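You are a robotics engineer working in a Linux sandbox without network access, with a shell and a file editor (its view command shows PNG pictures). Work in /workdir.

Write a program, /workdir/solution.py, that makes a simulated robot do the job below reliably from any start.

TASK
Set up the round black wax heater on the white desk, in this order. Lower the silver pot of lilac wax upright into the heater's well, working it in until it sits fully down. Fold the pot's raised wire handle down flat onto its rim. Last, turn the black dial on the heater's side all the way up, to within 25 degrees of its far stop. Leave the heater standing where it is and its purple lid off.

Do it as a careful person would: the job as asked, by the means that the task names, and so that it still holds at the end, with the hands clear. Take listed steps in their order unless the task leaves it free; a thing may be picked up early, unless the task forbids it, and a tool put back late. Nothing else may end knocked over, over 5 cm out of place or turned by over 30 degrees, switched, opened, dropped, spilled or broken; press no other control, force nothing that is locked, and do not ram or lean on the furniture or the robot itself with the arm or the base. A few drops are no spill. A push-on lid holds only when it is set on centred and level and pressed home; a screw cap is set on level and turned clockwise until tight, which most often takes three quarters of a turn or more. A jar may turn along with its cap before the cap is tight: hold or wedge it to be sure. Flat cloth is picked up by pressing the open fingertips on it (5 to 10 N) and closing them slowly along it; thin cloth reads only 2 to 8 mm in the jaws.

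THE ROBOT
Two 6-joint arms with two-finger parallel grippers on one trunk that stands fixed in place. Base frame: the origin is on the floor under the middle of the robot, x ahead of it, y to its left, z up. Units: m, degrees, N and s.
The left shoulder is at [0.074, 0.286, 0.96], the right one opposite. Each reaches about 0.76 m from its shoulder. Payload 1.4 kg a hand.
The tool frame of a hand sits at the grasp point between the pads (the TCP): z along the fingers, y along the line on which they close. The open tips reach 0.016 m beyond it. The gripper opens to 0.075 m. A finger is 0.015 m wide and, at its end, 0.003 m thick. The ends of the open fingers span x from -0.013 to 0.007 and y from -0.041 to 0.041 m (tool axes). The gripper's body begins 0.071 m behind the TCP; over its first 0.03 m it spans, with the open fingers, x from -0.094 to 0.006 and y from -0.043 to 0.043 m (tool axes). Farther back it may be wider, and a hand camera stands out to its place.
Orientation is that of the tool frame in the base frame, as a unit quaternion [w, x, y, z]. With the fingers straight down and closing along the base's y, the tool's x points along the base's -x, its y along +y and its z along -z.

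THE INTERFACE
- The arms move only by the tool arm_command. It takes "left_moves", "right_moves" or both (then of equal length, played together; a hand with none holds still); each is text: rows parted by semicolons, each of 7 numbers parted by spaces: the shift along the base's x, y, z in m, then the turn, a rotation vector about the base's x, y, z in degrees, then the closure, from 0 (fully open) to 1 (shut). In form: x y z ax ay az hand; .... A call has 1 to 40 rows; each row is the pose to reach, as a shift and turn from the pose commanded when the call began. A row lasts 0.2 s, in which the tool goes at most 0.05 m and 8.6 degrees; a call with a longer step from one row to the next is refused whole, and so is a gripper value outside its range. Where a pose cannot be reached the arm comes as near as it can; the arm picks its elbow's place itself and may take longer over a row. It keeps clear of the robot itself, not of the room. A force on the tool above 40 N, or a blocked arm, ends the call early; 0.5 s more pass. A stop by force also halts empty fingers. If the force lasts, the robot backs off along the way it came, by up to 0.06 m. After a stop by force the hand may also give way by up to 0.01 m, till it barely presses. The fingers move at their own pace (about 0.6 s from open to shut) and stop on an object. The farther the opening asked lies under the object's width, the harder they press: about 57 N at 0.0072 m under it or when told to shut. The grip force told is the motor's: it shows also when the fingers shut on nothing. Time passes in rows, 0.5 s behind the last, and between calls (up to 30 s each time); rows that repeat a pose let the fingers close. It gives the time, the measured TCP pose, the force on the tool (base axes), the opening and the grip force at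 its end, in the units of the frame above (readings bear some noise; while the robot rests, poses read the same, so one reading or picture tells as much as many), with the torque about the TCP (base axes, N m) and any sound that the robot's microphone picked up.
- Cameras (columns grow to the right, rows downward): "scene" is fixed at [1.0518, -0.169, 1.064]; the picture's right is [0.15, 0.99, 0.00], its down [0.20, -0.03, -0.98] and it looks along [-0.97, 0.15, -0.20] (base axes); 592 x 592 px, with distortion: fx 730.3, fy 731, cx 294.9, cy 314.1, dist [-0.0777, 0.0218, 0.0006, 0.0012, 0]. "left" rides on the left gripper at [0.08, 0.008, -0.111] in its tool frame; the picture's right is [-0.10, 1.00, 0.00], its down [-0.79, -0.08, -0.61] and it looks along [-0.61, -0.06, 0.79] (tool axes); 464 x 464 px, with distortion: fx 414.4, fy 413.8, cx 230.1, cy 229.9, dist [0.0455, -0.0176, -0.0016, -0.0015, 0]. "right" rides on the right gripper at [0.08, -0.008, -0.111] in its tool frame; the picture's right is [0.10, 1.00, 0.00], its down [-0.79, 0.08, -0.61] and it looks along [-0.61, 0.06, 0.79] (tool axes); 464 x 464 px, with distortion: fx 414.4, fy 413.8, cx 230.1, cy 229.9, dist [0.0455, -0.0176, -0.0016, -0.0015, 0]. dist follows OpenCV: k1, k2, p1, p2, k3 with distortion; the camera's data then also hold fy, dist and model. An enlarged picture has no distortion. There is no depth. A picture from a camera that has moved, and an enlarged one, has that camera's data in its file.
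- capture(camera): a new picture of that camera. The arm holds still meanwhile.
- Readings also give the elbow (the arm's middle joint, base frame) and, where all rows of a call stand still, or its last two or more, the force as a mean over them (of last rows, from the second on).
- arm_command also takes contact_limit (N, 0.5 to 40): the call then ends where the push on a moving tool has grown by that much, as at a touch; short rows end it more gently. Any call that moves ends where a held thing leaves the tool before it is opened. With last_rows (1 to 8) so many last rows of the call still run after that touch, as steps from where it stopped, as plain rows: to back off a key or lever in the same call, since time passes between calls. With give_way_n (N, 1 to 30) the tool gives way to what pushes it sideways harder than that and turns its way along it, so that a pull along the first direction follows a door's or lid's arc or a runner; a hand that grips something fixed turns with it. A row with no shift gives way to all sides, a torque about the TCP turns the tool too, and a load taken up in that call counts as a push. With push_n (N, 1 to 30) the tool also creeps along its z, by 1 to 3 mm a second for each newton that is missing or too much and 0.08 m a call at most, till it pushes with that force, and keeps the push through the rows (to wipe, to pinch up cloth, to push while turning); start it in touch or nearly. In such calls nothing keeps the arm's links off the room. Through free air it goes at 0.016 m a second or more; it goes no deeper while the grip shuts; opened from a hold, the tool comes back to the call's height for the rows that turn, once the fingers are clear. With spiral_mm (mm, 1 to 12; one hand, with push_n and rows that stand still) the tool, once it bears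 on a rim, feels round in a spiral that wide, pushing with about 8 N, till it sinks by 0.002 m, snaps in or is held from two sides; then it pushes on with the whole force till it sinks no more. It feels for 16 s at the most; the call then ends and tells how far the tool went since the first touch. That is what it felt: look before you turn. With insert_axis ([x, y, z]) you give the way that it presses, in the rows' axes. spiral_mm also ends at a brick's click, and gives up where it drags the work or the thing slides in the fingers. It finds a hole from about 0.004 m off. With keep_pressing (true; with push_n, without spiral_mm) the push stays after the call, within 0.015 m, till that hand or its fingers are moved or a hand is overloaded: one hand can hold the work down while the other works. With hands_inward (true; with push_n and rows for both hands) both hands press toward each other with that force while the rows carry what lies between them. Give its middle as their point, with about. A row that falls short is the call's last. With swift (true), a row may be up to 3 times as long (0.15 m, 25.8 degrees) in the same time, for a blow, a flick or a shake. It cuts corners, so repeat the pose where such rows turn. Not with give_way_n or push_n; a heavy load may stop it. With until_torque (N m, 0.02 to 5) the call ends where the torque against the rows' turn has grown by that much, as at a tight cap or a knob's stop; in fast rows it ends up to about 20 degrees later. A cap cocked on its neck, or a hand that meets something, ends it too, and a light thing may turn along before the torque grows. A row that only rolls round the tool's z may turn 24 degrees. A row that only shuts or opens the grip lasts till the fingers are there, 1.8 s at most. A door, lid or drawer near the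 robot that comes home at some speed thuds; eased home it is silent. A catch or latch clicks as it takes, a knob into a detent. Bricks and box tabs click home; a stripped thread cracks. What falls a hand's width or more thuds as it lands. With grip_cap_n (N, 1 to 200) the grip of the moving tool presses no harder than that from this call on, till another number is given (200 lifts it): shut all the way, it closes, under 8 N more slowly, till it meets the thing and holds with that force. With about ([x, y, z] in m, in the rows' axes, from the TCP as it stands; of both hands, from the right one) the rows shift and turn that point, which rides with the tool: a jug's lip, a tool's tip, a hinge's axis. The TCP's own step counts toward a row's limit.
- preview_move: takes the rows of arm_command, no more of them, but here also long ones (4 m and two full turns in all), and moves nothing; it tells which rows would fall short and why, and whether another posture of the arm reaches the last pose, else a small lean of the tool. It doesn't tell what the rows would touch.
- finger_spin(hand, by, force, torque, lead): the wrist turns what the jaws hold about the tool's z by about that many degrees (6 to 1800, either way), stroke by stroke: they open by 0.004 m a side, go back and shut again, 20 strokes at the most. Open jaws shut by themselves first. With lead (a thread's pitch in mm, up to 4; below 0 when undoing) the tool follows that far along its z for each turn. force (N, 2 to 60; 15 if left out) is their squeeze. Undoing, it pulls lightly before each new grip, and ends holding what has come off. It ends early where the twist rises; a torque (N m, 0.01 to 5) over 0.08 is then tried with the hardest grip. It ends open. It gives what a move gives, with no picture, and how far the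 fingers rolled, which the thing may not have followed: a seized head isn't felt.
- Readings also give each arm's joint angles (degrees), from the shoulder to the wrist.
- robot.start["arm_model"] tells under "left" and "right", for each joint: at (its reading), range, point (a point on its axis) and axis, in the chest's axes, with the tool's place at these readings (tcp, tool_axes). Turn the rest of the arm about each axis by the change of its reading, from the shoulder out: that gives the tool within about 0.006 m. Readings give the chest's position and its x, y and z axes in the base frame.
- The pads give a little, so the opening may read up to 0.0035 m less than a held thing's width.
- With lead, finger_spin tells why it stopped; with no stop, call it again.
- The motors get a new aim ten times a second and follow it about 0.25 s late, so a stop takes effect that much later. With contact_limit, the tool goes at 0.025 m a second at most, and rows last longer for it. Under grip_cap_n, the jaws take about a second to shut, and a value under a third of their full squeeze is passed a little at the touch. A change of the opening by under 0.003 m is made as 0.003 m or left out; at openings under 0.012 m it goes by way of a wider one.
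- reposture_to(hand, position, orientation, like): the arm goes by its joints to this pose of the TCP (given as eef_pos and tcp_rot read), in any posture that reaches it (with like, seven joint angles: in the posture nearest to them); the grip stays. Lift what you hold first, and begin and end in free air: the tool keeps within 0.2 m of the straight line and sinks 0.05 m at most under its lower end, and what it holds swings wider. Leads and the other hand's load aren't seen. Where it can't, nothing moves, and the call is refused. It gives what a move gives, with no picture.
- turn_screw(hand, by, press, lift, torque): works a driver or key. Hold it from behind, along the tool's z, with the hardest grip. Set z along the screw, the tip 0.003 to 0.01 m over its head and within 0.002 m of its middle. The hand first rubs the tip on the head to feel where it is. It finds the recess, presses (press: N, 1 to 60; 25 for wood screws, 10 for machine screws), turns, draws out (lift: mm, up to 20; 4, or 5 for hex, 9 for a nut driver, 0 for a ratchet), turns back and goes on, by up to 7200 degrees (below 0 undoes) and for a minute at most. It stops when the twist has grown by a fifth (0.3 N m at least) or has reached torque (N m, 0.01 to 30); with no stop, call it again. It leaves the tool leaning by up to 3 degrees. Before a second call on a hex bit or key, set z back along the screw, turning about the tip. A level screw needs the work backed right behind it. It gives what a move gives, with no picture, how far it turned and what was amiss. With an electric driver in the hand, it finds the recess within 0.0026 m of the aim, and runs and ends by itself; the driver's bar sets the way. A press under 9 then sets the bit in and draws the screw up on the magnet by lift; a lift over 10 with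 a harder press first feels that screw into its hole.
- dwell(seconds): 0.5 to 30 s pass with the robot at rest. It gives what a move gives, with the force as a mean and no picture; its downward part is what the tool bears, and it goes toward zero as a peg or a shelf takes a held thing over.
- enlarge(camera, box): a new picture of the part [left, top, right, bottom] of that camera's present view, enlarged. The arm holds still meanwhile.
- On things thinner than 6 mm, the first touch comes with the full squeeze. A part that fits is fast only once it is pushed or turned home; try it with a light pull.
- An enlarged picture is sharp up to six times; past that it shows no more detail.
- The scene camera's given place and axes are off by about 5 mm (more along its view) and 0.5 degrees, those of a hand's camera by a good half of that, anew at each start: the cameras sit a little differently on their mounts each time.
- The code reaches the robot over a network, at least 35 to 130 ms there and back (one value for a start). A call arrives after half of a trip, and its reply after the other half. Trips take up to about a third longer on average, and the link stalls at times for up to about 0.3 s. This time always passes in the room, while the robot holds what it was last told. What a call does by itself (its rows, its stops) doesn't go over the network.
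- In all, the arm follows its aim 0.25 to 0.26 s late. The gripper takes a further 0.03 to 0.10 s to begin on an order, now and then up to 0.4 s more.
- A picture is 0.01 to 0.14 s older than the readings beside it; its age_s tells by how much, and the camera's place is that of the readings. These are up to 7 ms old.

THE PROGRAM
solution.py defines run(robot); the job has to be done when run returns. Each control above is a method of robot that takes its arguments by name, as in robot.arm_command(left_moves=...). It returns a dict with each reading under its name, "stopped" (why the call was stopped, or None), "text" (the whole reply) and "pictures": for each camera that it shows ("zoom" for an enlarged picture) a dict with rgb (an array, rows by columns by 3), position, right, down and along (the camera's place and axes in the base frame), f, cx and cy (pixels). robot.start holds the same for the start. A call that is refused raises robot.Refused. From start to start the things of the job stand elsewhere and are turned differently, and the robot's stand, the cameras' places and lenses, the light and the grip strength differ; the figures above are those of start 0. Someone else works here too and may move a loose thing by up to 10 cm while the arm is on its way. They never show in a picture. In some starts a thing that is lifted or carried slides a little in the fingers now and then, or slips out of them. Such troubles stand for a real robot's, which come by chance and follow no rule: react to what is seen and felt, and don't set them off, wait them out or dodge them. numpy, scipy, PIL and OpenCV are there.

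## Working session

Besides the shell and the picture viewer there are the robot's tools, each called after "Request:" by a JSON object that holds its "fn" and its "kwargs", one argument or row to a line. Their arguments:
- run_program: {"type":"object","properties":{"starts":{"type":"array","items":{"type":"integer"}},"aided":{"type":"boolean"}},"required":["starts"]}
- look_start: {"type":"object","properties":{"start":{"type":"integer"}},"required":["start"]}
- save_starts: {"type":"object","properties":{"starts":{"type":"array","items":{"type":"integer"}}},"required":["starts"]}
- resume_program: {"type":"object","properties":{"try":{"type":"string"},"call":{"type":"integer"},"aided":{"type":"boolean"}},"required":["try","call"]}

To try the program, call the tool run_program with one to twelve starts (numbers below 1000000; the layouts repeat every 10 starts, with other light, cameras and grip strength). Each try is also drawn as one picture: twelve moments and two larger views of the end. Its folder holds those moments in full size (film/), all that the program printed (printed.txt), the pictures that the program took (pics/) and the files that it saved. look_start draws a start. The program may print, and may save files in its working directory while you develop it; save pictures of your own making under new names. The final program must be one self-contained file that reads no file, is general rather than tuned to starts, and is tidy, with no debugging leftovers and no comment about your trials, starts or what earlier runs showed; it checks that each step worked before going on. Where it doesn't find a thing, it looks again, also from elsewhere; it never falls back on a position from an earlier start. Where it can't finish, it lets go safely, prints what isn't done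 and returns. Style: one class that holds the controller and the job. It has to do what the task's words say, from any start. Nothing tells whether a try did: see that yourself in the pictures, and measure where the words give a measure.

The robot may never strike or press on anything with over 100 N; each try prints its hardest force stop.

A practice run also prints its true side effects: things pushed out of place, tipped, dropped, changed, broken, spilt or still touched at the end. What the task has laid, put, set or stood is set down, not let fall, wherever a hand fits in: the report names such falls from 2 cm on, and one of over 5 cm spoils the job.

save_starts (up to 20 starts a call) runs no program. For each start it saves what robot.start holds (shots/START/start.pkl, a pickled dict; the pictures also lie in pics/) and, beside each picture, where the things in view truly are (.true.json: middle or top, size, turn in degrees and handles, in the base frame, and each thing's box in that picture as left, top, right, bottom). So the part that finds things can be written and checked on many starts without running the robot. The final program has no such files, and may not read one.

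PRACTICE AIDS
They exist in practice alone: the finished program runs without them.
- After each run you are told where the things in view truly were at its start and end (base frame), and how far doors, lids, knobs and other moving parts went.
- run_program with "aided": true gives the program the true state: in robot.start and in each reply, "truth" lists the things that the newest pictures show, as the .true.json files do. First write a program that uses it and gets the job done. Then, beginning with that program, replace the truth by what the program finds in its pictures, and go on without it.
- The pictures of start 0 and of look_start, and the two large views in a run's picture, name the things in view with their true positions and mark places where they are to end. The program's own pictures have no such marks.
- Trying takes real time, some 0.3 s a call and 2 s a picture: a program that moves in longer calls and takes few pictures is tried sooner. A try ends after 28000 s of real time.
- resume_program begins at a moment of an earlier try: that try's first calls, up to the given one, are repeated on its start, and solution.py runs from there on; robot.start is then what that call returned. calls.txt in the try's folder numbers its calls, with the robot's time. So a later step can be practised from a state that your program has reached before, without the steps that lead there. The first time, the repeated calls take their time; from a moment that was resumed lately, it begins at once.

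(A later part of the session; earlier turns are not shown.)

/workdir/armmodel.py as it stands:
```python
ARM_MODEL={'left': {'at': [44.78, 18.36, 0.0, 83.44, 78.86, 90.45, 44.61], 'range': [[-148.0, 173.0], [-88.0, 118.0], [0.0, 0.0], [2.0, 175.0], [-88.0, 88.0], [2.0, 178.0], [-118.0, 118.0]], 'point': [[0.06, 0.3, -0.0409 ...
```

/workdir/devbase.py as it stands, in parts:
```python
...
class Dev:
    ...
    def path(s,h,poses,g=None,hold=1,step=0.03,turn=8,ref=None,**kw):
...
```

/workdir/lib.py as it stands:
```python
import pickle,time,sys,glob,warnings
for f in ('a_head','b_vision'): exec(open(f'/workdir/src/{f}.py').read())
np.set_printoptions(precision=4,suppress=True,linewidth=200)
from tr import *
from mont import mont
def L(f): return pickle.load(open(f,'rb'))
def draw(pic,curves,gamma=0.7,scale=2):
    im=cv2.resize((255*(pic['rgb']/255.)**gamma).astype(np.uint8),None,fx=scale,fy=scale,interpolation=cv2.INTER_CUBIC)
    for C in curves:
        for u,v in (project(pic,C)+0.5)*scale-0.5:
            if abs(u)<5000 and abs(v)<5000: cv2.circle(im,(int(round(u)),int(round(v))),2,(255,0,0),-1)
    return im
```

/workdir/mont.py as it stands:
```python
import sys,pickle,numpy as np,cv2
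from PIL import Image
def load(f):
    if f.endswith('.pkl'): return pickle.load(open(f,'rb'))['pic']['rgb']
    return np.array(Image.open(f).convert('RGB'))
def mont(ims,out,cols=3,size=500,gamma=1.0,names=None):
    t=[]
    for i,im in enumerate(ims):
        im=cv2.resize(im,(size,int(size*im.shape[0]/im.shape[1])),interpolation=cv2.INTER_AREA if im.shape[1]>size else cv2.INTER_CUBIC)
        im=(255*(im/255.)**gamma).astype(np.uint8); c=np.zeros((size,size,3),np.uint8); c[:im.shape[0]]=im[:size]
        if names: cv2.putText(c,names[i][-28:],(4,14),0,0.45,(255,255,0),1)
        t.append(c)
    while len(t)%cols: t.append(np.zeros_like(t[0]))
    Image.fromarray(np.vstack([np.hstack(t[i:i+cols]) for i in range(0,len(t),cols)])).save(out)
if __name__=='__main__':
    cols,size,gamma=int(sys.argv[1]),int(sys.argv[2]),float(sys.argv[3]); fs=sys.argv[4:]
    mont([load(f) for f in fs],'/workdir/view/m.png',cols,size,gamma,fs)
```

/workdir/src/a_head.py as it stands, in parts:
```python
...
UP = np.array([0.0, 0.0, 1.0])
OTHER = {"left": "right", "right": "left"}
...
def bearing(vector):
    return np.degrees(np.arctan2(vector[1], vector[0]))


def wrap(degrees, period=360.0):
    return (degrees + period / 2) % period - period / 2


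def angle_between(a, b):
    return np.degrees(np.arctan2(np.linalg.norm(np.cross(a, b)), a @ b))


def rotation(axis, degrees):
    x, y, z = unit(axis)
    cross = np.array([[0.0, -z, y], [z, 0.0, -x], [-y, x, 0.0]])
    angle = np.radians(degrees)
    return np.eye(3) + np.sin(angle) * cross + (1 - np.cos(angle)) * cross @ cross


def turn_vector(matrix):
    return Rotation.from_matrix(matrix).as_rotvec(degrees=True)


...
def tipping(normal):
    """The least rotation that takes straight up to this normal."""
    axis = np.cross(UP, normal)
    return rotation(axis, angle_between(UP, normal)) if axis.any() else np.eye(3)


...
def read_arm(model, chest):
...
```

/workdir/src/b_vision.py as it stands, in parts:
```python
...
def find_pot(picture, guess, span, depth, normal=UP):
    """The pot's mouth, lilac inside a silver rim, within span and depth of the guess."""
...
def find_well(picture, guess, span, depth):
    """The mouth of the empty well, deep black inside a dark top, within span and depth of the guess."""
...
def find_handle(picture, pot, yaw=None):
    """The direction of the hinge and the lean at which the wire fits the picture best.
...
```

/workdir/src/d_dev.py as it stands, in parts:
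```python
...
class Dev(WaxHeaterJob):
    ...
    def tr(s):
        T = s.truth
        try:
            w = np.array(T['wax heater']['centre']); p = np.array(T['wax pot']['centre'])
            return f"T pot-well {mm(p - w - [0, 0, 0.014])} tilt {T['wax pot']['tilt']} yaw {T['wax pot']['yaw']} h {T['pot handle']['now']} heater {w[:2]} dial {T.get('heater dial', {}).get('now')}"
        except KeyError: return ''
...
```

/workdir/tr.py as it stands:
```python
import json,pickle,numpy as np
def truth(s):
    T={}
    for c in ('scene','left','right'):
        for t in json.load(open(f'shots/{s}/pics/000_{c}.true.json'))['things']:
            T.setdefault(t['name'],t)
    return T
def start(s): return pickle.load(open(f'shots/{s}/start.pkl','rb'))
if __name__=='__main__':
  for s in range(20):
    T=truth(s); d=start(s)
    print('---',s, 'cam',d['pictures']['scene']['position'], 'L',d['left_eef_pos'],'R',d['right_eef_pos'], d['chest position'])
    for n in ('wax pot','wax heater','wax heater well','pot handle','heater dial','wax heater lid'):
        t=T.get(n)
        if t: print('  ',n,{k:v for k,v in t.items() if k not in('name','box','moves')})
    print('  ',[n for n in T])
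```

```bash
cd /workdir && cat armmodel.py | cut -c1-1500; cat > t15.py <<'E'
from lib import *
import os
from multiprocessing import Pool
warnings.simplefilter('ignore'); cv2.setNumThreads(1)
def one(f):
    d=L(f); pic=d['pic']; tr=d['truth']; b=os.path.basename(f); hand={'l':'left','r':'right'}.get(b[4])
    if not hand or 'wax heater' not in tr or 'sight_pot' in f: return None
    yaw=None
    if 'see_well' in f:
        T=np.array(tr['wax heater']['centre'])+[0,0,.044]; c=find_well(pic,T,.05,.045); kind='well'
    elif 'see_pot' in f:
        T=np.array(tr['wax pot']['centre'])+[0,0,.033]; c=find_pot(pic,T,.05,.045); kind='pot'
        if c and tr['pot handle']['now']>60:
            H=find_handle(pic,c,tr['wax pot']['yaw']); yaw=wrap(H.yaw-tr['wax pot']['yaw'],180)
    else: return None
    if not c or c.cover<0.7: return None
    return dict(f=f,run=f.split('/')[1],hand=hand,kind=kind,T=T,c=c.centre,n=c.normal,dyaw=yaw,q=np.array(d['st'][hand+'_joint angles']),p=np.array(d['st'][hand+'_eef_pos']),rot=d['st'][hand+'_tcp_rot'],eye=pic['position'])
if __name__=='__main__':
    fs=sorted(sum([glob.glob(p) for p in sys.argv[1:]],[]))
    with Pool(2) as p: R=[r for r in p.map(one,fs,4) if r]
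    pickle.dump(R,open('/tmp/obs.pkl','wb')); print(len(R))
E
python3 t15.py 'runs/00[789]*/*.pkl' 'runs/010*/*.pkl'
```

```text
ARM_MODEL={'left': {'at': [44.78, 18.36, 0.0, 83.44, 78.86, 90.45, 44.61], 'range': [[-148.0, 173.0], [-88.0, 118.0], [0.0, 0.0], [2.0, 175.0], [-88.0, 88.0], [2.0, 178.0], [-118.0, 118.0]], 'point': [[0.06, 0.3, -0.0409], [0.0742, 0.2859, 0.0], [0.0742, 0.2859, 0.0], [0.1332, 0.2273, 0.2506], [0.3121, 0.0497, 0.2592], [0.3396, 0.0225, 0.1848], [0.3114, 0.0508, 0.1499]], 'axis': [[0.0, 0.0, -1.0], [0.7044, 0.7098, 0.0], [0.0, 0.0, 0.0], [0.7044, 0.7098, 0.0], [0.7044, 0.7098, 0.0], [0.7097, -0.7044, -0.0114], [0.0026, -0.0136, 0.9999]], 'slides': [False, False, False, False, False, False, False], 'tcp': [0.2671, 0.0527, 0.0191], 'tool_axes': [[-1.0, 0.0031, 0.0027], [0.0031, 0.9999, 0.0136], [-0.0026, 0.0136, -0.9999]]}, 'right': {'at': [23.34, 3.13, 0.0, 92.96, 83.94, 89.64, 23.44], 'range': [[-148.0, 173.0], [-88.0, 118.0], [0.0, 0.0], [2.0, 175.0], [-88.0, 88.0], [2.0, 178.0], [-118.0, 118.0]], 'point': [[0.06, -0.3, -0.0409], [0.0784, -0.2921, 0.0], [0.0784, -0.2921, 0.0], [0.0916, -0.2864, 0.2636], [0.3211, -0.1873, 0.2973], [0.3573, -0.1717, 0.2233], [0.321, -0.1872, 0.188]], 'axis': [[0.0, 0.0, 1.0], [-0.3962, 0.9182, 0.0], [0.0, 0.0, 0.0], [-0.3962, 0.9182, 0.0], [-0.3962, 0.9182, 0.0], [-0.9182, -0.3962, 0.0004], [-0.0029, 0.0055, -1.0]], 'slides': [False, False, False, False, False, False, False], 'tcp': [0.2766, -0.1864, 0.0571], 'tool_axes': [[-1.0, 0.0017, 0.0029], [0.0017, 1.0, 0.0055], [-0.0029, 0.0055, -1.0]]}}
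143
```

```bash
cd /workdir && cat > t16.py <<'E'
from lib import *
from armmodel import ARM_MODEL
O=L('/tmp/obs.pkl')
chest=np.array([0,0,.9598])
arms={h:read_arm(ARM_MODEL[h],chest) for h in OTHER}
# rotation error (seen = Rerr*true), in tool axes and implied TCP error
seen=set()
for o in O:
    w,x,y,z=o['rot']; R=Rotation.from_quat([x,y,z,w]).as_matrix()
    st=o['run'].split('start')[1]
    key=(st,o['hand'],tuple(np.round(o['q']/6)))
    if key in seen: continue
    seen.add(key)
    E=tipping(o['n'])
    if o['dyaw'] is not None: E=E@rotation(UP,o['dyaw'])
    # true tcp = T + E^-1 (p - c)
    tcp=o['T']+E.T@(o['p']-o['c'])
    print(st.rjust(2),o['hand'][0],o['kind'].ljust(4),'tilt %2.0f az %4.0f'%(angle_between(R[:,2],-UP),bearing(R[:,2])),'q',np.delete(o['q'],2).round(0).astype(int),'rot(tool)',(R.T@turn_vector(E.T)).round(1),'' if o['dyaw'] is not None else '*','tcp err',((tcp-o['p'])*1e3).round(0),'tool',(R.T@(tcp-o['p'])*1e3).round(0))
E
python3 t16.py | sort -k1,1n -k2,2 -s
```

```text
 1 l well tilt 17 az  -65 q [ 23   6  93  68  79 -39] rot(tool) [ 0.1  0.9 -0. ] * tcp err [-1.  1. -0.] tool [ 1.  0. -0.]
 1 r pot  tilt 30 az    8 q [ 16  15 105  30  94   8] rot(tool) [-0.3 -1.7  1.3]  tcp err [-1.  1. -0.] tool [ 1.  1. -0.]
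 1 r pot  tilt 16 az   40 q [40 23 83 58 90 -1] rot(tool) [ 0.5 -0.3  1.4]  tcp err [-3.  3. -1.] tool [0. 5. 0.]
 1 r pot  tilt 14 az   43 q [39 26 82 58 89 -2] rot(tool) [ 0.7 -0.3  1.9]  tcp err [-2.  2. -1.] tool [0. 3. 1.]
 1 r pot  tilt 14 az   41 q [39 26 83 57 90 -1] rot(tool) [ 0.2 -0.3 -0.1] * tcp err [-0.  0. -1.] tool [0. 0. 1.]
 4 l pot  tilt 35 az  -31 q [ 30 -16 142  19  89  -1] rot(tool) [-1.6  0.7 -1.3]  tcp err [ 1.  1. -4.] tool [2. 1. 3.]
 4 r well tilt 18 az   74 q [ 36  17  76  72  79 -37] rot(tool) [ 1.2  1.7 -0.4] * tcp err [-7. -0. -2.] tool [2. 6. 1.]
 4 r pot  tilt 28 az   99 q [ 24  32  78  62  63 -74] rot(tool) [ 1.   0.2 -0.5] * tcp err [-6. -5. -5.] tool [6. 7. 2.]
 8 l well tilt 18 az  -66 q [ 24   6  92  70  78 -40] rot(tool) [ 2.6 -0.6 -0.8] * tcp err [-11.  -2.   1.] tool [  3. -11.  -2.]
 8 r pot  tilt 15 az   41 q [40 22 85 58 90 -1] rot(tool) [-1.4  4.9  1.9]  tcp err [ -1. -10.  -4.] tool [ 9. -7.  2.]
10 l well tilt 17 az  -63 q [ 19  -3 101  69  78 -42] rot(tool) [-2.  -3.6  0.6] * tcp err [-5. -5.  6.] tool [-4. -6. -6.]
10 r pot  tilt 30 az  -34 q [ 40  30  81  60 118  72] rot(tool) [-0.7  0.2  2.1]  tcp err [ 1.  1. -5.] tool [3. 2. 4.]
10 r pot  tilt 35 az   46 q [ 45   4 125  16  90  -1] rot(tool) [ 0.1 -0.7  1.1]  tcp err [-3.  5. -2.] tool [0. 6. 3.]
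20 l well tilt 17 az  -64 q [ 19  -4 100  72  78 -43] rot(tool) [-2.  -4.2  0.6] * tcp err [ -5. -13.  -2.] tool [ -9. -11.   4.]
20 r pot  tilt 30 az  -34 q [ 41  28  84  60 119  73] rot(tool) [-0.6 -0.5  2.6]  tcp err [-1.  4. -2.] tool [3. 3. 0.]
20 r pot  tilt 35 az   47 q [ 46   2 123  20  90  -1] rot(tool) [-0.2 -1.4  0.8]  tcp err [-4.  3.  0.] tool [ 0.  5. -1.]
20 r pot  tilt 35 az   51 q [ 44   2 124  18  86  -6] rot(tool) [-0.4 -1.3  0.3]  tcp err [-4.  2.  1.] tool [ 0.  4. -2.]
20 r pot  tilt 35 az   49 q [ 44   2 124  19  87  -4] rot(tool) [-0.6 -1.3  0.4] * tcp err [-3. -0.  1.] tool [ 1.  2. -2.]
20 r pot  tilt 28 az   96 q [ 17  22  92  60  62 -79] rot(tool) [ 0.9 -2.1 -0.5] * tcp err [ 1. -3.  0.] tool [ 2. -1. -2.]
21 l well tilt  1 az  -27 q [47 23 76 80 90 47] rot(tool) [-1.4  0.   0. ] * tcp err [ 3.  4. -2.] tool [-3.  4.  2.]
21 l well tilt 17 az  -66 q [ 25   7  90  70  79 -39] rot(tool) [ 0.1  1.1 -0. ] * tcp err [ 0. -1. -1.] tool [-0.  0.  1.]
21 r pot  tilt 30 az    9 q [ 15  15 104  31  93   6] rot(tool) [ 0.1 -2.   1.7]  tcp err [ 7.  2. -1.] tool [-6.  1.  4.]
21 r pot  tilt 42 az   41 q [ 38  -4 131  12  88  -2] rot(tool) [ 2.6 -1.2  3.1]  tcp err [-0. 11.  1.] tool [-6.  9.  4.]
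21 r pot  tilt 42 az   43 q [ 37  -4 132  10  86  -4] rot(tool) [ 0.2 -1.2  0.5]  tcp err [4. 7. 1.] tool [-6.  2.  4.]
21 r pot  tilt 28 az   89 q [  9  20  95  59  62 -79] rot(tool) [ 0.7 -0.4 -0.4] * tcp err [-1. 10. -4.] tool [-7.  1.  8.]
22 l well tilt 17 az  -60 q [ 15  -2 101  69  78 -42] rot(tool) [ 2.5  2.6 -0.8] * tcp err [-2.  8.  0.] tool [ 8.  3. -3.]
22 l pot  tilt 27 az  -83 q [  0  15 103  58  63 -82] rot(tool) [ 3.3  0.4 -1.7] * tcp err [ 1.  6. -0.] tool [ 6.  2. -2.]
22 l pot  tilt 28 az  -35 q [ 30 -24 142  34  88  -4] rot(tool) [ 0.6  3.1 -0.4] * tcp err [-0. 13. -5.] tool [ 9. 11.  1.]
22 l pot  tilt 27 az -108 q [   2   42   63   83   64 -108] rot(tool) [ 3.1 -0.9 -1.6] * tcp err [4. 7. 1.] tool [ 6.  2. -4.]
22 r pot  tilt 30 az   36 q [ 12  37  73  43  78 -22] rot(tool) [1.5 0.4 0.9]  tcp err [-2.  3. -3.] tool [1. 3. 3.]
22 r pot  tilt 35 az   46 q [ 46  11 117  18  90   0] rot(tool) [1.8 0.8 0.6]  tcp err [-1.  1. -2.] tool [1. 2. 1.]
22 r pot  tilt 35 az   44 q [ 46  11 117  18  92   1] rot(tool) [1.6 0.8 0.1]  tcp err [-0.  0. -1.] tool [1. 0. 1.]
22 r pot  tilt 28 az   96 q [ 19  30  83  60  62 -75] rot(tool) [ 0.1  2.3 -0.1] * tcp err [-0.  0. -2.] tool [1. 0. 2.]
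22 r pot  tilt 28 az   47 q [ 43  -4 128  28  88  -3] rot(tool) [ 1.3  0.4 -0.7] * tcp err [ 5. -4. -3.] tool [ 1. -7.  2.]
22 r pot  tilt 27 az  102 q [ 18  37  72  68  63 -83] rot(tool) [-0.2  1.3  0.1] * tcp err [ 3. -7. -5.] tool [ 9. -1.  1.]
22 r pot  tilt 41 az   45 q [ 46   6 122  10  91   1] rot(tool) [2.  0.7 0.9]  tcp err [-0. -0. -2.] tool [ 2. -0.  1.]
22 r pot  tilt 42 az   44 q [ 47   6 123   9  92   2] rot(tool) [1.3 0.7 0.1]  tcp err [ 1. -2. -2.] tool [ 2. -2.  1.]
22 r pot  tilt 28 az   94 q [ 19  29  84  60  62 -75] rot(tool) [ 0.   2.2 -0. ] * tcp err [-0. -1. -2.] tool [1. 0. 1.]
23 l well tilt 17 az  -64 q [ 20  -3 101  69  78 -42] rot(tool) [ 0.6  0.8 -0.2] * tcp err [ 2.  1. -7.] tool [2. 3. 6.]
23 r pot  tilt 30 az   80 q [  1  54  42  78  61 -79] rot(tool) [ 0.  -0.2  2.3]  tcp err [-8. -0. -4.] tool [3. 8. 3.]
23 r pot  tilt 36 az   45 q [ 45   3 125  16  90   0] rot(tool) [0.2 1.4 0.4]  tcp err [-1. -3. -4.] tool [ 5. -2.  2.]
23 r pot  tilt 35 az   45 q [ 45   3 126  16  90   0] rot(tool) [-0.   1.4  0. ] * tcp err [-0. -3. -4.] tool [ 4. -2.  2.]
23 r pot  tilt 35 az  110 q [ 25  36  77  63  55 -84] rot(tool) [-1.5  0.6  1.1] * tcp err [ 0. -5. -2.] tool [ 5.  1. -1.]
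23 r pot  tilt 35 az   41 q [ 48  -1 129  18  94   6] rot(tool) [-0.1  1.4  0.1] * tcp err [ 0. -6. -3.] tool [ 5. -5.  1.]
23 r pot  tilt 28 az   96 q [ 16  23  93  59  63 -79] rot(tool) [-1.4  0.5  0.7] * tcp err [ 1. -5. -1.] tool [ 5. -1. -1.]
25 l pot  tilt 30 az  -67 q [ 22  59  32  66  69 -41] rot(tool) [ 1.5 -0.8 -3.2]  tcp err [-6.  4. -4.] tool [ 7. -4.  1.]
25 l pot  tilt 31 az  -61 q [ 24  56  38  60  72 -33] rot(tool) [ 1.4 -0.5 -3.2]  tcp err [-4.  5. -5.] tool [ 8. -0.  1.]
25 l pot  tilt 31 az  -62 q [ 24  62  26  66  71 -35] rot(tool) [ 1.7 -0.5 -2.8]  tcp err [-4.  6. -5.] tool [ 9. -0.  1.]
25 l pot  tilt 31 az  -54 q [ 26  55  41  56  76 -24] rot(tool) [ 1.3  0.  -3.1]  tcp err [-4.  5. -6.] tool [ 8. -0.  2.]
25 l pot  tilt 30 az  -61 q [ 21  54  42  59  71 -36] rot(tool) [ 1.5 -0.6 -3.2]  tcp err [-6.  3. -4.] tool [ 7. -4.  1.]
25 l pot  tilt 30 az  -66 q [ 23  64  24  70  70 -40] rot(tool) [ 1.5 -0.8 -3.2]  tcp err [-7.  4. -5.] tool [ 8. -5.  1.]
25 l pot  tilt 43 az  -31 q [ 28 -25 149  13  88  -2] rot(tool) [ 1.  1. -3.]  tcp err [-5. -1. -5.] tool [ 6. -4.  1.]
25 l pot  tilt 42 az  -34 q [ 26 -24 148  14  85  -6] rot(tool) [ 1.5  0.9 -2.7]  tcp err [-4.  1. -5.] tool [ 6. -2.  1.]
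25 r well tilt 18 az   77 q [ 38  19  77  70  79 -37] rot(tool) [ 3.7 -2.7 -1.2] * tcp err [-6.  8.  7.] tool [-8.  7. -5.]
25 r pot  tilt 27 az  101 q [ 26  33  79  61  64 -73] rot(tool) [ 4.4 -0.2 -2.3] * tcp err [-3.  4.  6.] tool [-6.  2. -3.]
26 l pot  tilt 30 az  -23 q [32 50 39 61 94  9] rot(tool) [-2.5  5.7 -0.3]  tcp err [ -9.  11. -18.] tool [20.  7.  9.]
26 l pot  tilt 42 az  -34 q [ 33 -12 142   9  90   1] rot(tool) [-2.1  6.  -2.2]  tcp err [  5.   8. -19.] tool [13. 10. 14.]
26 l pot  tilt 42 az  -37 q [ 30 -11 140   9  85  -6] rot(tool) [-0.8  6.1 -1.9]  tcp err [  6.  10. -20.] tool [14. 12. 14.]
26 l pot  tilt 42 az  -37 q [ 30 -12 141   9  86  -4] rot(tool) [-0.9  6.1 -1.9]  tcp err [  7.  11. -20.] tool [14. 13. 14.]
26 l pot  tilt 43 az  -34 q [ 32 -12 141   8  88  -2] rot(tool) [-1.1  6.1 -1.6]  tcp err [  6.  10. -20.] tool [14. 11. 14.]
26 l pot  tilt 42 az  -37 q [ 30 -12 140  10  86  -4] rot(tool) [-0.9  6.1 -1.9]  tcp err [  7.  11. -20.] tool [14. 13. 14.]
26 l pot  tilt 42 az  -35 q [ 31 -12 140  10  87  -3] rot(tool) [-1.1  6.1 -1.7]  tcp err [  6.   9. -19.] tool [13. 11. 14.]
26 r well tilt 18 az   70 q [ 31  15  82  69  79 -38] rot(tool) [-0.7 -0.5  0.2] * tcp err [14. -7. -0.] tool [  2. -15.   0.]
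27 l well tilt 18 az  -65 q [ 20  -4 102  70  78 -43] rot(tool) [-3.3 -0.7  1. ] * tcp err [-10. -13.   0.] tool [ -7. -15.   2.]
27 r pot  tilt 30 az   26 q [26 26 90 34 90  0] rot(tool) [-0.8  4.9 -3. ]  tcp err [  4.  -8. -14.] tool [ 7. -9. 13.]
27 r pot  tilt 35 az   47 q [ 46   2 126  17  90   0] rot(tool) [ 0.6  5.5 -1.6]  tcp err [  7. -10. -17.] tool [ 11. -12.  12.]
27 r pot  tilt 35 az   66 q [ 34   1 124  24  72 -28] rot(tool) [-3.2  4.  -2.1]  tcp err [  7.  -9. -15.] tool [ 13. -10.   9.]
27 r pot  tilt 30 az   25 q [25 28 86 36 90  0] rot(tool) [-0.5  4.9 -2.6]  tcp err [  4.  -7. -15.] tool [ 7. -8. 13.]
27 r pot  tilt 42 az   46 q [ 46  -3 132  10  90   0] rot(tool) [-0.5  5.7 -3.5]  tcp err [ 10. -13. -19.] tool [ 14. -16.  13.]
27 r pot  tilt 42 az   42 q [ 49  -3 131  10  95   5] rot(tool) [-0.4  5.7 -4.4]  tcp err [ 12. -14. -19.] tool [ 13. -19.  14.]
27 r pot  tilt 42 az   42 q [ 49  -3 132  10  94   4] rot(tool) [ 0.8  5.8 -2.8]  tcp err [  9. -12. -19.] tool [ 14. -15.  13.]
28 l well tilt 18 az  -65 q [ 23   6  92  69  78 -39] rot(tool) [ 2.9 -0.7 -0.9] * tcp err [-10.  -1.  -0.] tool [ 3. -9. -0.]
28 r pot  tilt 30 az   51 q [  3  59  30  69  68 -45] rot(tool) [-4.4  1.3  3.1]  tcp err [-14.  11. -11.] tool [ 5. 18.  9.]
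28 r pot  tilt 42 az   43 q [ 39  -2 131   9  88  -3] rot(tool) [-1.8  4.5  1.6]  tcp err [  5.  -9. -13.] tool [ 10. -10.   8.]
28 r pot  tilt 42 az   45 q [ 37  -1 130   9  85  -6] rot(tool) [-1.   4.5  2.9]  tcp err [  3.  -7. -13.] tool [11. -6.  7.]
28 r pot  tilt 42 az   48 q [ 35   0 129  10  81 -10] rot(tool) [-2.6  4.2  1.7]  tcp err [  7. -10. -12.] tool [ 10. -12.   7.]
28 r pot  tilt 42 az   45 q [ 38  -1 130   9  85  -5] rot(tool) [-3.2  4.6  0.2]  tcp err [  8. -11. -13.] tool [ 10. -13.   8.]
28 r pot  tilt 42 az   47 q [ 36   0 129  10  82  -8] rot(tool) [-1.9  4.3  2.4]  tcp err [  4.  -7. -13.] tool [10. -8.  8.]
29 l well tilt 17 az  -65 q [ 23   6  90  71  78 -40] rot(tool) [ 0.4 -1.2 -0.1] * tcp err [-4. -4.  1.] tool [-2. -6. -0.]
29 r pot  tilt 30 az   29 q [ 14  28  85  38  83 -13] rot(tool) [ 1.2  1.6 -1.8]  tcp err [-0. -0. -5.] tool [ 3. -0.  4.]
29 r pot  tilt 36 az   41 q [ 40   2 123  19  90   0] rot(tool) [ 3.5  1.8 -0.6]  tcp err [ 1.  1. -7.] tool [ 3. -0.  6.]
29 r pot  tilt 35 az   39 q [ 41   3 124  18  91   1] rot(tool) [ 1.8  1.7 -3.1]  tcp err [ 5. -3. -6.] tool [ 3. -6.  6.]
29 r pot  tilt 35 az   37 q [ 42   3 123  19  93   4] rot(tool) [ 1.8  1.7 -3.1]  tcp err [ 6. -5. -6.] tool [ 2. -8.  6.]
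29 r pot  tilt 35 az   35 q [ 43   3 123  19  94   5] rot(tool) [ 2.1  1.7 -2.8]  tcp err [ 4. -4. -6.] tool [ 2. -5.  5.]
29 r pot  tilt 35 az   37 q [ 42   3 123  19  92   3] rot(tool) [ 2.8  1.6 -2. ] * tcp err [ 3. -1. -7.] tool [ 2. -3.  7.]
29 r pot  tilt 28 az   91 q [ 11  23  90  61  62 -79] rot(tool) [-0.3  1.7  0.2] * tcp err [-7.  0. -3.] tool [1. 7. 3.]
```

```bash
cd /workdir/runs; grep -v "POT  0.._s\|settle" 010_start21/log.txt | cut -c1-175 | head -120
```

```text
  WELL 002_s_see_well_examine None
  WELL 005_l_see_well_examine ('0.95', '[-3.4 -7.2 3.0]', '(-0.0 1.4)')
 PLAN right az 8 tilt 25 handle yaw 9 lean -1 score 0.57 T pot-well [141.0 -178.0 -24.0] tilt 0 yaw -171.0 h 90.0 heater [0.417 0.001] dial 0.0
#8 t8 l swing<look_at [0.351 0.159 1.009] err [0.1 -0.5 -2.1] [1. 0. 0.] F [1.6, -1.8, 0.6] w 0.0749 
#9 t10 r swing<look_at [ 0.462 -0.197  0.921] err [0.4 -0.2 4.8] [ 0. -0.  0.] F [-0.3, -0.9, 1.6] w 0.0749 
  POT  008_r_see_pot_take_pot ('0.97', '[-11.1 -2.0 -2.4]', '(1.9 1.0)') guess off [-13.2 0.5 -3.9]
 PLAN right az 9 tilt 23 handle yaw 10 lean 0 score 0.57 T pot-well [141.0 -178.0 -24.0] tilt 0 yaw -171.0 h 90.0 heater [0.417 0.001] dial 0.0
#11 t13 r take_pot<seat_pot [ 0.544 -0.178  0.859] err [-3.8 0.4 -3.0] [-0.  1. -0.] F [-7.1, -2.3, -1.0] w 0.0749 
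#13 t16 r GRIP 1.0 w 0.0023 51.8 moved [1.3 0.1 0.2] 
  WELL 009_l_see_well_take_pot ('0.97', '[1.5 -2.4 4.0]', '(-0.6 0.9)')
#15 t18 r take_pot<seat_pot [ 0.541 -0.18   0.878] err [-8.8 -2.8 -18.5] [-1.  3. -0.] F [-4.3, -0.6, -5.2] w 0.0023 
#17 t21 r take_pot<seat_pot [ 0.548 -0.172  0.996] err [3.6 -1.9 11.3] [ 0. -1. -1.] F [-6.3, -2.4, -5.5] w 0.0023 
#19 t26 r take_pot<seat_pot [ 0.416 -0.008  0.977] err [2.1 -1.6 -7.9] [-0.  1.  0.] F [5.6, 2.8, -1.0] w 0.0023 
  POT  010_l_see_pot_sight_pot ('0.87', '[0.8 -1.1 3.8]', '(-0.2 2.1)') guess off [2.2 -2.3 -1.3]
 SIGHT mid [2.0 -2.9 91.7] foot [1.8 -3.5 28.7] tilt [0.4 1.1] T pot-well [2.0 -2.0 92.0] tilt 1 yaw -140.0 h 92.0 heater [0.417 0.001] dial 0.0
#22 t29 r nudge<centre_pot [ 0.411 -0.003  0.968] err [-0.2 -1.0 5.0] [ 0. -0.  0.] F [5.0, 2.9, -0.9] w 0.0023 
  POT  011_l_see_pot_sight_pot ('0.89', '[0.5 -1.9 3.8]', '(-0.4 1.7)') guess off [0.3 -1.0 4.8]
 SIGHT mid [0.7 -0.2 78.8] foot [0.6 -0.6 15.8] tilt [0.2 0.7] T pot-well [1.0 1.0 79.0] tilt 1 yaw -140.0 h 92.1 heater [0.417 0.001] dial 0.0
#24 t30 r nudge<lower_pot [ 0.41  -0.002  0.953] err [-0.6 0.4 -0.2] [-0.  0.  0.] F [5.1, 4.2, -1.3] w 0.0023 
  POT  012_l_see_pot_sight_pot ('0.88', '[1.1 -1.0 4.0]', '(-0.3 1.5)') guess off [-0.9 0.4 0.2]
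 SIGHT mid [-1.0 0.9 65.0] foot [-1.2 0.6 2.0] tilt [0.3 0.6] T pot-well [-1.0 1.0 65.0] tilt 1 yaw -140.0 h 92.1 heater [0.417 0.001] dial 0.0
#26 t32 r nudge<lower_pot [ 0.411 -0.002  0.941] err [-0.2 0.4 1.7] [ 0. -0. -0.] F [5.1, 4.0, -1.1] w 0.0023 
  POT  013_l_see_pot_sight_pot ('0.91', '[0.7 -2.0 3.6]', '(-0.5 1.4)') guess off [-0.7 0.9 1.6]
 SIGHT mid [-0.4 1.3 52.6] foot [-0.5 1.0 -10.4] tilt [0.1 0.4] T pot-well [0.0 2.0 53.0] tilt 0 yaw -140.0 h 92.1 heater [0.417 0.001] dial 0.0
#28 t34 r nudge<lower_pot [ 0.41  -0.003  0.927] err [-1.1 0.1 -0.2] [ 0. -0. -0.] F [3.7, 2.8, -2.6] w 0.0013 
  POT  014_l_see_pot_sight_pot ('0.92', '[0.9 -2.1 4.1]', '(-0.6 0.5)') guess off [-3.3 0.2 2.4]
 SIGHT mid [-3.1 0.9 41.1] foot [-3.1 1.2 -21.9] tilt [ 0.  -0.5] T pot-well [-3.0 1.0 41.0] tilt 1 yaw -140.0 h 91.7 heater [0.417 0.001] dial 0.0
#30 t37 r lower_pot<insert_pot [ 0.412 -0.002  0.886] err [-1.2 1.6 15.6] [ 1. -1. -0.] F [0.8, 0.5, 1.5] w 0.0013 
  POT  015_l_see_pot_sight_pot ('0.83', '[0.3 -4.0 4.1]', '(-1.4 -0.0)') guess off [-1.2 2.4 1.1]
 SIGHT mid [-0.7 2.9 1.1] foot [-0.2 3.5 -61.9] tilt [-0.8 -1. ] T pot-well [0.0 4.0 1.0] tilt 2 yaw -140.0 h 91.1 heater [0.417 0.001] dial 0.0
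#32 t39 r GRIP 0.0 w 0.0746 0.1 moved [6.5 4.4 2.0] 
#33 t41 r release<insert_pot [ 0.401 -0.013  0.952] err [-0.1 -1.2 -11.1] [-1.  1.  0.] F [-0.7, 0.2, -2.3] w 0.0746 
  POT  016_l_see_pot_sight_pot ('0.91', '[1.9 -3.1 3.8]', '(-0.6 1.2)') guess off [1.6 -0.2 -1.3]
 SIGHT mid [0.4 2.1 -0.2] foot [0.4 2.0 -63.2] tilt [-0.   0.2] T pot-well [0.0 3.0 0.0] tilt 0 yaw -140.0 h 91.1 heater [0.417 0.001] dial 0.0
#35 t45 l swing<park [0.298 0.385 1.001] err [2.6 -0.2 1.0] [ 0. -1. -1.] F [4.4, 2.4, 3.3] w 0.0749 
#36 t47 r swing<look_at [ 0.341 -0.074  0.919] err [0.9 0.5 6.8] [ 0. -0. -0.] F [1.7, 2.0, 0.4] w 0.0746 
  POT  017_r_see_pot_see_handle ('0.84', '[-5.6 -7.7 -3.0]', '(0.7 0.9)') guess off [-2.2 2.4 -3.0]
 HANDLE prior 41 yaw 44 lean 2.0 score 0.60 T pot-well [0.0 3.0 0.0] tilt 0 yaw -140.0 h 91.1 heater [0.417 0.001] dial 0.0
#38 t51 r push_handle<fold_handle [ 0.414 -0.016  0.937] err [-2.0 0.7 4.7] [ 1. -1.  0.] F [-3.7, -4.9, -1.0] w 0.0 
#39 t52 r push_handle<fold_handle [ 0.417 -0.015  0.907] err [0.8 1.4 3.3] [0. 0. 0.] F [-1.6, 0.4, 2.3] w 0.0 
#41 t56 r push_handle<fold_handle [ 0.402 -0.002  0.894] err [9.2 -9.5 3.5] [-1. -1. -1.] F [-0.6, -3.8, 0.3] w 0.0 
#42 t57 r push_handle<fold_handle [0.395 0.001 0.92 ] err [-6.4 3.5 -12.2] [-0.  2.  0.] F [-3.2, -6.7, -2.8] w 0.0 
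#44 t60 r push_handle<fold_handle [ 0.34  -0.051  0.933] err [3.0 0.4 6.5] [ 0. -0.  0.] F [2.6, 5.5, 0.5] w 0.0 
#45 t62 r swing<look_at [ 0.341 -0.076  0.914] err [-1.7 1.2 1.7] [ 0. -0. -1.] F [1.4, 3.2, 0.6] w 0.0749 
  POT  018_r_see_pot_see_handle ('0.84', '[-5.5 -7.7 -3.1]', '(0.7 0.9)') guess off [-2.1 2.4 -3.1]
 HANDLE prior 44 yaw 40 lean 8.0 score 0.59 T pot-well [0.0 3.0 0.0] tilt 0 yaw -140.0 h 100.0 heater [0.417 0.001] dial 0.0
#47 t66 r push_handle<fold_handle [0.393 0.008 0.936] err [1.2 -2.4 4.5] [ 1. -1.  0.] F [-5.8, -4.5, -1.4] w 0.0 
#48 t68 r push_handle<fold_handle [0.392 0.012 0.907] err [0.2 1.2 4.4] [ 0. -0.  0.] F [1.3, 0.3, 2.2] w 0.0 
#50 t72 r push_handle<fold_handle [ 0.42  -0.024  0.886] err [-1.4 0.9 -4.0] [-0.  0. -0.] F [-6.1, -2.2, -0.3] w 0.0 
#51 t73 r push_handle<fold_handle [ 0.419 -0.024  0.924] err [-0.6 0.0 -7.7] [-1.  1. -0.] F [4.8, 2.6, 0.7] w 0.0 
#52 t75 r push_handle<fold_handle [ 0.359 -0.076  0.926] err [1.2 -1.0 1.8] [-0.  0. -0.] F [4.6, 2.1, 1.7] w 0.0 
#53 t77 r swing<look_at [ 0.339 -0.075  0.912] err [0.6 -1.6 0.6] [-0. -0.  1.] F [4.5, 2.3, -0.1] w 0.0749 
  POT  019_r_see_pot_see_handle ('0.85', '[-7.1 -5.8 -2.8]', '(0.7 1.1)') guess off [-3.7 4.3 -2.8]
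 HANDLE prior 40 yaw 41 lean -28.5 score 0.75 T pot-well [0.0 3.0 0.0] tilt 0 yaw -140.0 h 61.9 heater [0.417 0.001] dial 0.0
#55 t81 r push_handle<fold_handle [ 0.416 -0.017  0.938] err [0.9 -1.3 5.3] [ 1. -1. -0.] F [-5.9, -3.1, -1.0] w 0.0 
#56 t83 r push_handle<fold_handle [ 0.416 -0.015  0.903] err [0.6 1.2 3.9] [-0. -0. -0.] F [-0.2, 0.1, 2.3] w 0.0 
#59 t89 r push_handle<fold_handle [ 0.446 -0.042  0.84 ] err [3.1 7.2 12.2] [ 2. -1.  0.] F [-2.5, 0.3, 3.5] w 0.0 
#60 t92 r push_handle<fold_handle [ 0.442 -0.047  0.917] err [-4.1 -4.7 -15.5] [-1.  1.  0.] F [-2.8, -1.3, -2.1] w 0.0 
#62 t94 r push_handle<fold_handle [ 0.385 -0.095  0.929] err [-0.1 0.6 -3.6] [-1.  1. -0.] F [6.0, 2.4, 0.0] w 0.0 
#63 t97 r swing<look_at [ 0.342 -0.075  0.914] err [2.3 -1.0 2.4] [0. 0. 1.] F [3.7, 1.3, 0.2] w 0.0742 
  POT  020_r_see_pot_see_handle ('0.85', '[-6.6 -5.7 -3.2]', '(0.6 0.8)') guess off [-3.2 4.5 -3.2]
 HANDLE prior 41 yaw 34 lean -89.5 score 0.61 T pot-well [0.0 3.0 0.0] tilt 0 yaw -140.0 h 1.0 heater [0.417 0.001] dial 0.0
#65 t98 l swing<park [0.295 0.385 1.001] err [0.5 -0.1 0.9] [ 0. -0. -0.] F [3.8, 1.4, 0.8] w 0.0749 
#66 t101 r swing<look_at [ 0.423 -0.201  0.916] err [-2.9 0.7 2.7] [-0. -0. -0.] F [-4.3, 1.2, -1.0] w 0.0742 
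  POT  021_r_see_pot_search_dial ('0.72', '[-1.1 -5.4 1.1]', '(0.4 1.3)') guess off [2.3 4.8 1.1]
 DIAL0 right [ 0.457 -0.096  0.786] angle -121 score 0.41 az 113.9 T pot-well [0.0 3.0 0.0] tilt 0 yaw -140.0 h 1.0 heater [0.417 0.001] dial 0.0
#69 t105 r swing<turn_dial [ 0.481 -0.143  0.831] err [5.0 -0.2 2.7] [ 0.  0. -0.] F [-0.4, -0.4, 1.9] w 0.0564 
#70 t106 r turn_dial<run [ 0.47  -0.13   0.789] err [-0.2 -0.7 1.2] [ 1. -1.  0.] F [1.1, -0.1, 0.2] w 0.0564 [0.417, 0.001]
  DIAL 023_r_see_dial_turn_dial ('[5.2 0.7 -1.5]', 'angle -1 score 0.67') T pot-well [0.0 3.0 0.0] tilt 0 yaw -140.0 h 1.0 heater [0.417 0.001] dial 0.0
#72 t107 r turn_dial<run [ 0.464 -0.113  0.782] err [-4.4 -1.2 -3.9] [-0.  1.  0.] F [-2.5, -0.7, 1.7] w 0.0564 [0.417, 0.001]
  DIAL 024_r_see_dial_turn_dial ('[-0.0 0.7 -0.0]', 'angle -2 score 0.69') T pot-well [0.0 3.0 0.0] tilt 0 yaw -140.0 h 1.0 heater [0.417 0.001] dial 0.0
#74 t109 r turn_dial<run [ 0.464 -0.1    0.786] err [1.2 0.2 -0.3] [0. 0. 0.] F [0.4, -2.0, 1.3] w 0.0564 [0.417, 0.001]
#75 t112 r GRIP 1.0 w 0.0327 14.4 moved [-0.3 0.2 -0.5] T pot-well [0.0 2.0 0.0] tilt 0 yaw -139.0 h 1.0 heater [0.418 0.002] dial 0.1
   !! #76 stopped: stopped in row 9 (right hand): the held thing left the tool; the commanded pose is now the measured one stopped in row 9 (right hand): the held thing left t
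#76 t115 r turn_dial<run [ 0.465 -0.103  0.787] err [-1.0 -3.7 1.3] [ 11. -27.  -0.] F [4.7, 0.3, -1.5] w 0.004 [0.418, 0.002]
#77 t117 r GRIP 0.25 w 0.0564 0.1 moved [0.0 -0.1 -0.3] T pot-well [0.0 2.0 0.0] tilt 0 yaw -139.0 h 0.9 heater [0.418 0.002] dial 14.5
#78 t118 r turn_dial<run [ 0.473 -0.12   0.79 ] err [0.3 1.1 3.0] [ 0. -0.  0.] F [-4.9, -0.6, 1.5] w 0.0564 [0.418, 0.002]
#79 t120 r turn_dial<run [ 0.475 -0.126  0.784] err [-0.1 1.4 -2.4] [-0.  1.  0.] F [1.3, 1.2, 0.8] w 0.0564 [0.418, 0.002]
  DIAL 025_r_see_dial_turn_dial ('[5.2 -6.7 0.8]', 'angle 17 score 0.69') T pot-well [0.0 2.0 0.0] tilt 0 yaw -139.0 h 0.9 heater [0.418 0.002] dial 14.5
#81 t121 r turn_dial<run [ 0.472 -0.12   0.784] err [-0.7 -2.5 -2.7] [0. 0. 0.] F [2.8, -1.2, -1.3] w 0.0564 [0.418, 0.002]
  DIAL 026_r_see_dial_turn_dial ('[-2.8 7.3 -0.6]', 'angle 13 score 0.70') T pot-well [0.0 2.0 0.0] tilt 0 yaw -139.0 h 0.9 heater [0.418 0.002] dial 14.5
#83 t122 r turn_dial<run [ 0.465 -0.1    0.785] err [-0.8 -0.0 -1.8] [ 0. -0.  0.] F [1.9, -0.9, -1.6] w 0.0564 [0.418, 0.002]
#86 t129 r GRIP 1.0 w 0.0 39.9 moved [3.3 -1.5 1.0] T pot-well [0.0 3.0 0.0] tilt 0 yaw -138.0 h 0.9 heater [0.419 0.002] dial 14.1
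#87 t131 r GRIP 0.25 w 0.0558 0.0 moved [-0.9 0.9 0.0] T pot-well [0.0 3.0 0.0] tilt 0 yaw -138.0 h 0.9 heater [0.419 0.002] dial 14.1
#88 t132 r turn_dial<run [ 0.473 -0.117  0.787] err [-1.6 1.9 0.6] [ 0. -0.  0.] F [-1.3, 1.9, -1.2] w 0.0558 [0.419, 0.002]
#89 t133 r turn_dial<run [ 0.48  -0.126  0.791] err [1.9 1.2 4.5] [ 0. -1.  0.] F [-2.0, -0.3, 0.9] w 0.0558 [0.419, 0.002]
  DIAL 027_r_see_dial_turn_dial ('[2.6 -0.0 -0.5]', 'angle 12 score 0.67') T pot-well [0.0 3.0 0.0] tilt 0 yaw -138.0 h 0.9 heater [0.419 0.002] dial 14.1
#91 t134 r turn_dial<run [ 0.476 -0.111  0.79 ] err [3.3 -0.9 3.7] [ 0. -1.  0.] F [-0.6, -0.2, 1.3] w 0.0558 [0.419, 0.002]
  DIAL 028_r_see_dial_turn_dial ('[-1.0 1.4 0.1]', 'angle 12 score 0.69') T pot-well [0.0 3.0 0.0] tilt 0 yaw -138.0 h 0.9 heater [0.419 0.002] dial 14.1
#93 t136 r turn_dial<run [ 0.468 -0.098  0.787] err [0.9 0.3 0.6] [ 0. -0.  0.] F [0.2, -1.2, 1.4] w 0.0558 [0.419, 0.002]
#94 t139 r GRIP 1.0 w 0.032 11.8 moved [-1.3 -0.4 -1.7] T pot-well [0.0 3.0 0.0] tilt 0 yaw -138.0 h 0.9 heater [0.419 0.002] dial 14.6
   !! #95 stopped: stopped in row 7 (right hand): the held thing left the tool; the commanded pose is now the measured one stopped in row 7 (right hand): the held thing left t
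#95 t141 r turn_dial<run [ 0.466 -0.101  0.786] err [-2.3 -3.8 0.5] [ 15. -34.  -0.] F [-2.5, 0.6, -0.2] w 0.0254 [0.419, 0.002]
#96 t142 r GRIP 0.25 w 0.0564 0.1 moved [-1.0 0.2 -0.5] T pot-well [1.0 3.0 0.0] tilt 0 yaw -138.0 h 0.9 heater [0.419 0.002] dial 22.8
#97 t143 r turn_dial<run [ 0.474 -0.118  0.789] err [0.8 1.8 3.3] [-0. -1.  0.] F [-4.4, 0.1, 0.8] w 0.0564 [0.419, 0.002]
#98 t145 r turn_dial<run [ 0.482 -0.124  0.787] err [2.9 1.1 1.1] [0. 0. 0.] F [0.7, 0.3, 3.1] w 0.0564 [0.419, 0.002]
  DIAL 029_r_see_dial_turn_dial ('[3.6 -6.8 0.9]', 'angle 24 score 0.65') T pot-well [1.0 3.0 0.0] tilt 0 yaw -138.0 h 0.9 heater [0.419 0.002] dial 22.8
#100 t146 r turn_dial<run [ 0.473 -0.119  0.782] err [-2.7 -3.2 -4.6] [ 0.  1. -0.] F [2.4, -0.4, -0.7] w 0.0564 [0.419, 0.002]
  DIAL 030_r_see_dial_turn_dial ('[-1.9 3.2 -0.5]', 'angle 26 score 0.70') T pot-well [1.0 3.0 0.0] tilt 0 yaw -138.0 h 0.9 heater [0.419 0.002] dial 22.8
#102 t148 r turn_dial<run [ 0.468 -0.101  0.784] err [-1.2 1.0 -2.9] [ 0. -0.  0.] F [1.3, -1.0, -0.8] w 0.0564 [0.419, 0.002]
#104 t153 r GRIP 1.0 w 0.0 0.1 moved [-1.0 -0.3 -1.1] T pot-well [1.0 3.0 0.0] tilt 0 yaw -138.0 h 0.9 heater [0.419 0.002] dial 22.8
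#105 t155 r GRIP 0.25 w 0.0561 0.1 moved [0.0 0.0 0.0] T pot-well [1.0 3.0 0.0] tilt 0 yaw -138.0 h 0.9 heater [0.419 0.002] dial 22.8
#106 t156 r turn_dial<run [ 0.473 -0.119  0.783] err [-3.3 0.6 -1.7] [-0.  0. -0.] F [-2.0, 2.0, -1.4] w 0.0561 [0.419, 0.002]
#107 t157 r turn_dial<run [ 0.484 -0.128  0.789] err [2.6 0.8 3.0] [ 0. -0. -0.] F [-1.1, 1.3, -1.2] w 0.0561 [0.419, 0.002]
  DIAL 031_r_see_dial_turn_dial ('[0.7 1.2 0.0]', 'angle 22 score 0.66') T pot-well [1.0 3.0 0.0] tilt 0 yaw -138.0 h 0.9 heater [0.419 0.002] dial 22.8
#109 t158 r turn_dial<run [ 0.477 -0.113  0.789] err [2.8 -1.4 2.5] [ 1. -1.  0.] F [2.2, -1.2, 0.7] w 0.0561 [0.419, 0.002]
  DIAL 032_r_see_dial_turn_dial ('[-1.2 2.9 -0.2]', 'angle 21 score 0.67') T pot-well [1.0 3.0 0.0] tilt 0 yaw -138.0 h 0.9 heater [0.419 0.002] dial 22.8
#111 t160 r turn_dial<run [ 0.468 -0.098  0.786] err [-0.3 -0.2 -0.7] [ 0.  0. -0.] F [2.8, -0.3, -1.3] w 0.0561 [0.419, 0.002]
#112 t164 r GRIP 1.0 w 0.0 34.9 moved [0.3 -2.7 -1.5] T pot-well [0.0 2.0 0.0] tilt 0 yaw -137.0 h 0.8 heater [0.42  0.003] dial 22.3
#113 t166 r GRIP 0.25 w 0.0564 0.0 moved [-0.2 0.5 -0.1] T pot-well [0.0 2.0 0.0] tilt 0 yaw -137.0 h 0.8 heater [0.42  0.003] dial 22.1
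#114 t167 r turn_dial<run [ 0.472 -0.116  0.783] err [-3.8 2.7 -0.5] [0. 0. 0.] F [-2.4, 0.1, -1.4] w 0.0564 [0.42, 0.003]
#115 t168 r turn_dial<run [ 0.483 -0.125  0.79 ] err [2.7 0.5 3.3] [ 0. -1. -0.] F [-1.6, 1.7, 0.5] w 0.0564 [0.42, 0.003]
  DIAL 033_r_see_dial_turn_dial ('[2.8 -1.5 0.1]', 'angle 20 score 0.67') T pot-well [0.0 2.0 0.0] tilt 0 yaw -137.0 h 0.8 heater [0.42  0.003] dial 22.1
#117 t169 r turn_dial<run [ 0.48  -0.111  0.791] err [3.8 -1.0 4.3] [ 0. -0.  0.] F [0.3, -0.1, 2.0] w 0.0564 [0.42, 0.003]
  DIAL 034_r_see_dial_turn_dial ('[-1.2 2.5 -0.3]', 'angle 21 score 0.67') T pot-well [0.0 2.0 0.0] tilt 0 yaw -137.0 h 0.8 heater [0.42  0.003] dial 22.1
#119 t170 r turn_dial<run [ 0.469 -0.096  0.787] err [-0.5 0.5 0.8] [0. 0. 0.] F [0.6, -0.9, 0.8] w 0.0564 [0.42, 0.003]
#120 t173 r GRIP 1.0 w 0.0323 12.1 moved [-0.3 -0.7 -0.7] T pot-well [1.0 2.0 0.0] tilt 0 yaw -137.0 h 0.8 heater [0.42  0.003] dial 22.1
   !! #121 stopped: stopped in row 6 (right hand): the held thing left the tool; the commanded pose is now the measured one stopped in row 6 (right hand): the held thing left 
#121 t175 r turn_dial<run [ 0.468 -0.099  0.785] err [-2.5 -3.1 -1.5] [ 16. -37.  -1.] F [0.7, -1.9, 2.2] w 0.0205 [0.421, 0.003]
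#122 t177 r GRIP 0.25 w 0.0564 0.0 moved [0.4 -0.6 0.2] T pot-well [0.0 3.0 0.0] tilt 0 yaw -137.0 h 0.7 heater [0.421 0.003] dial 27.0
```

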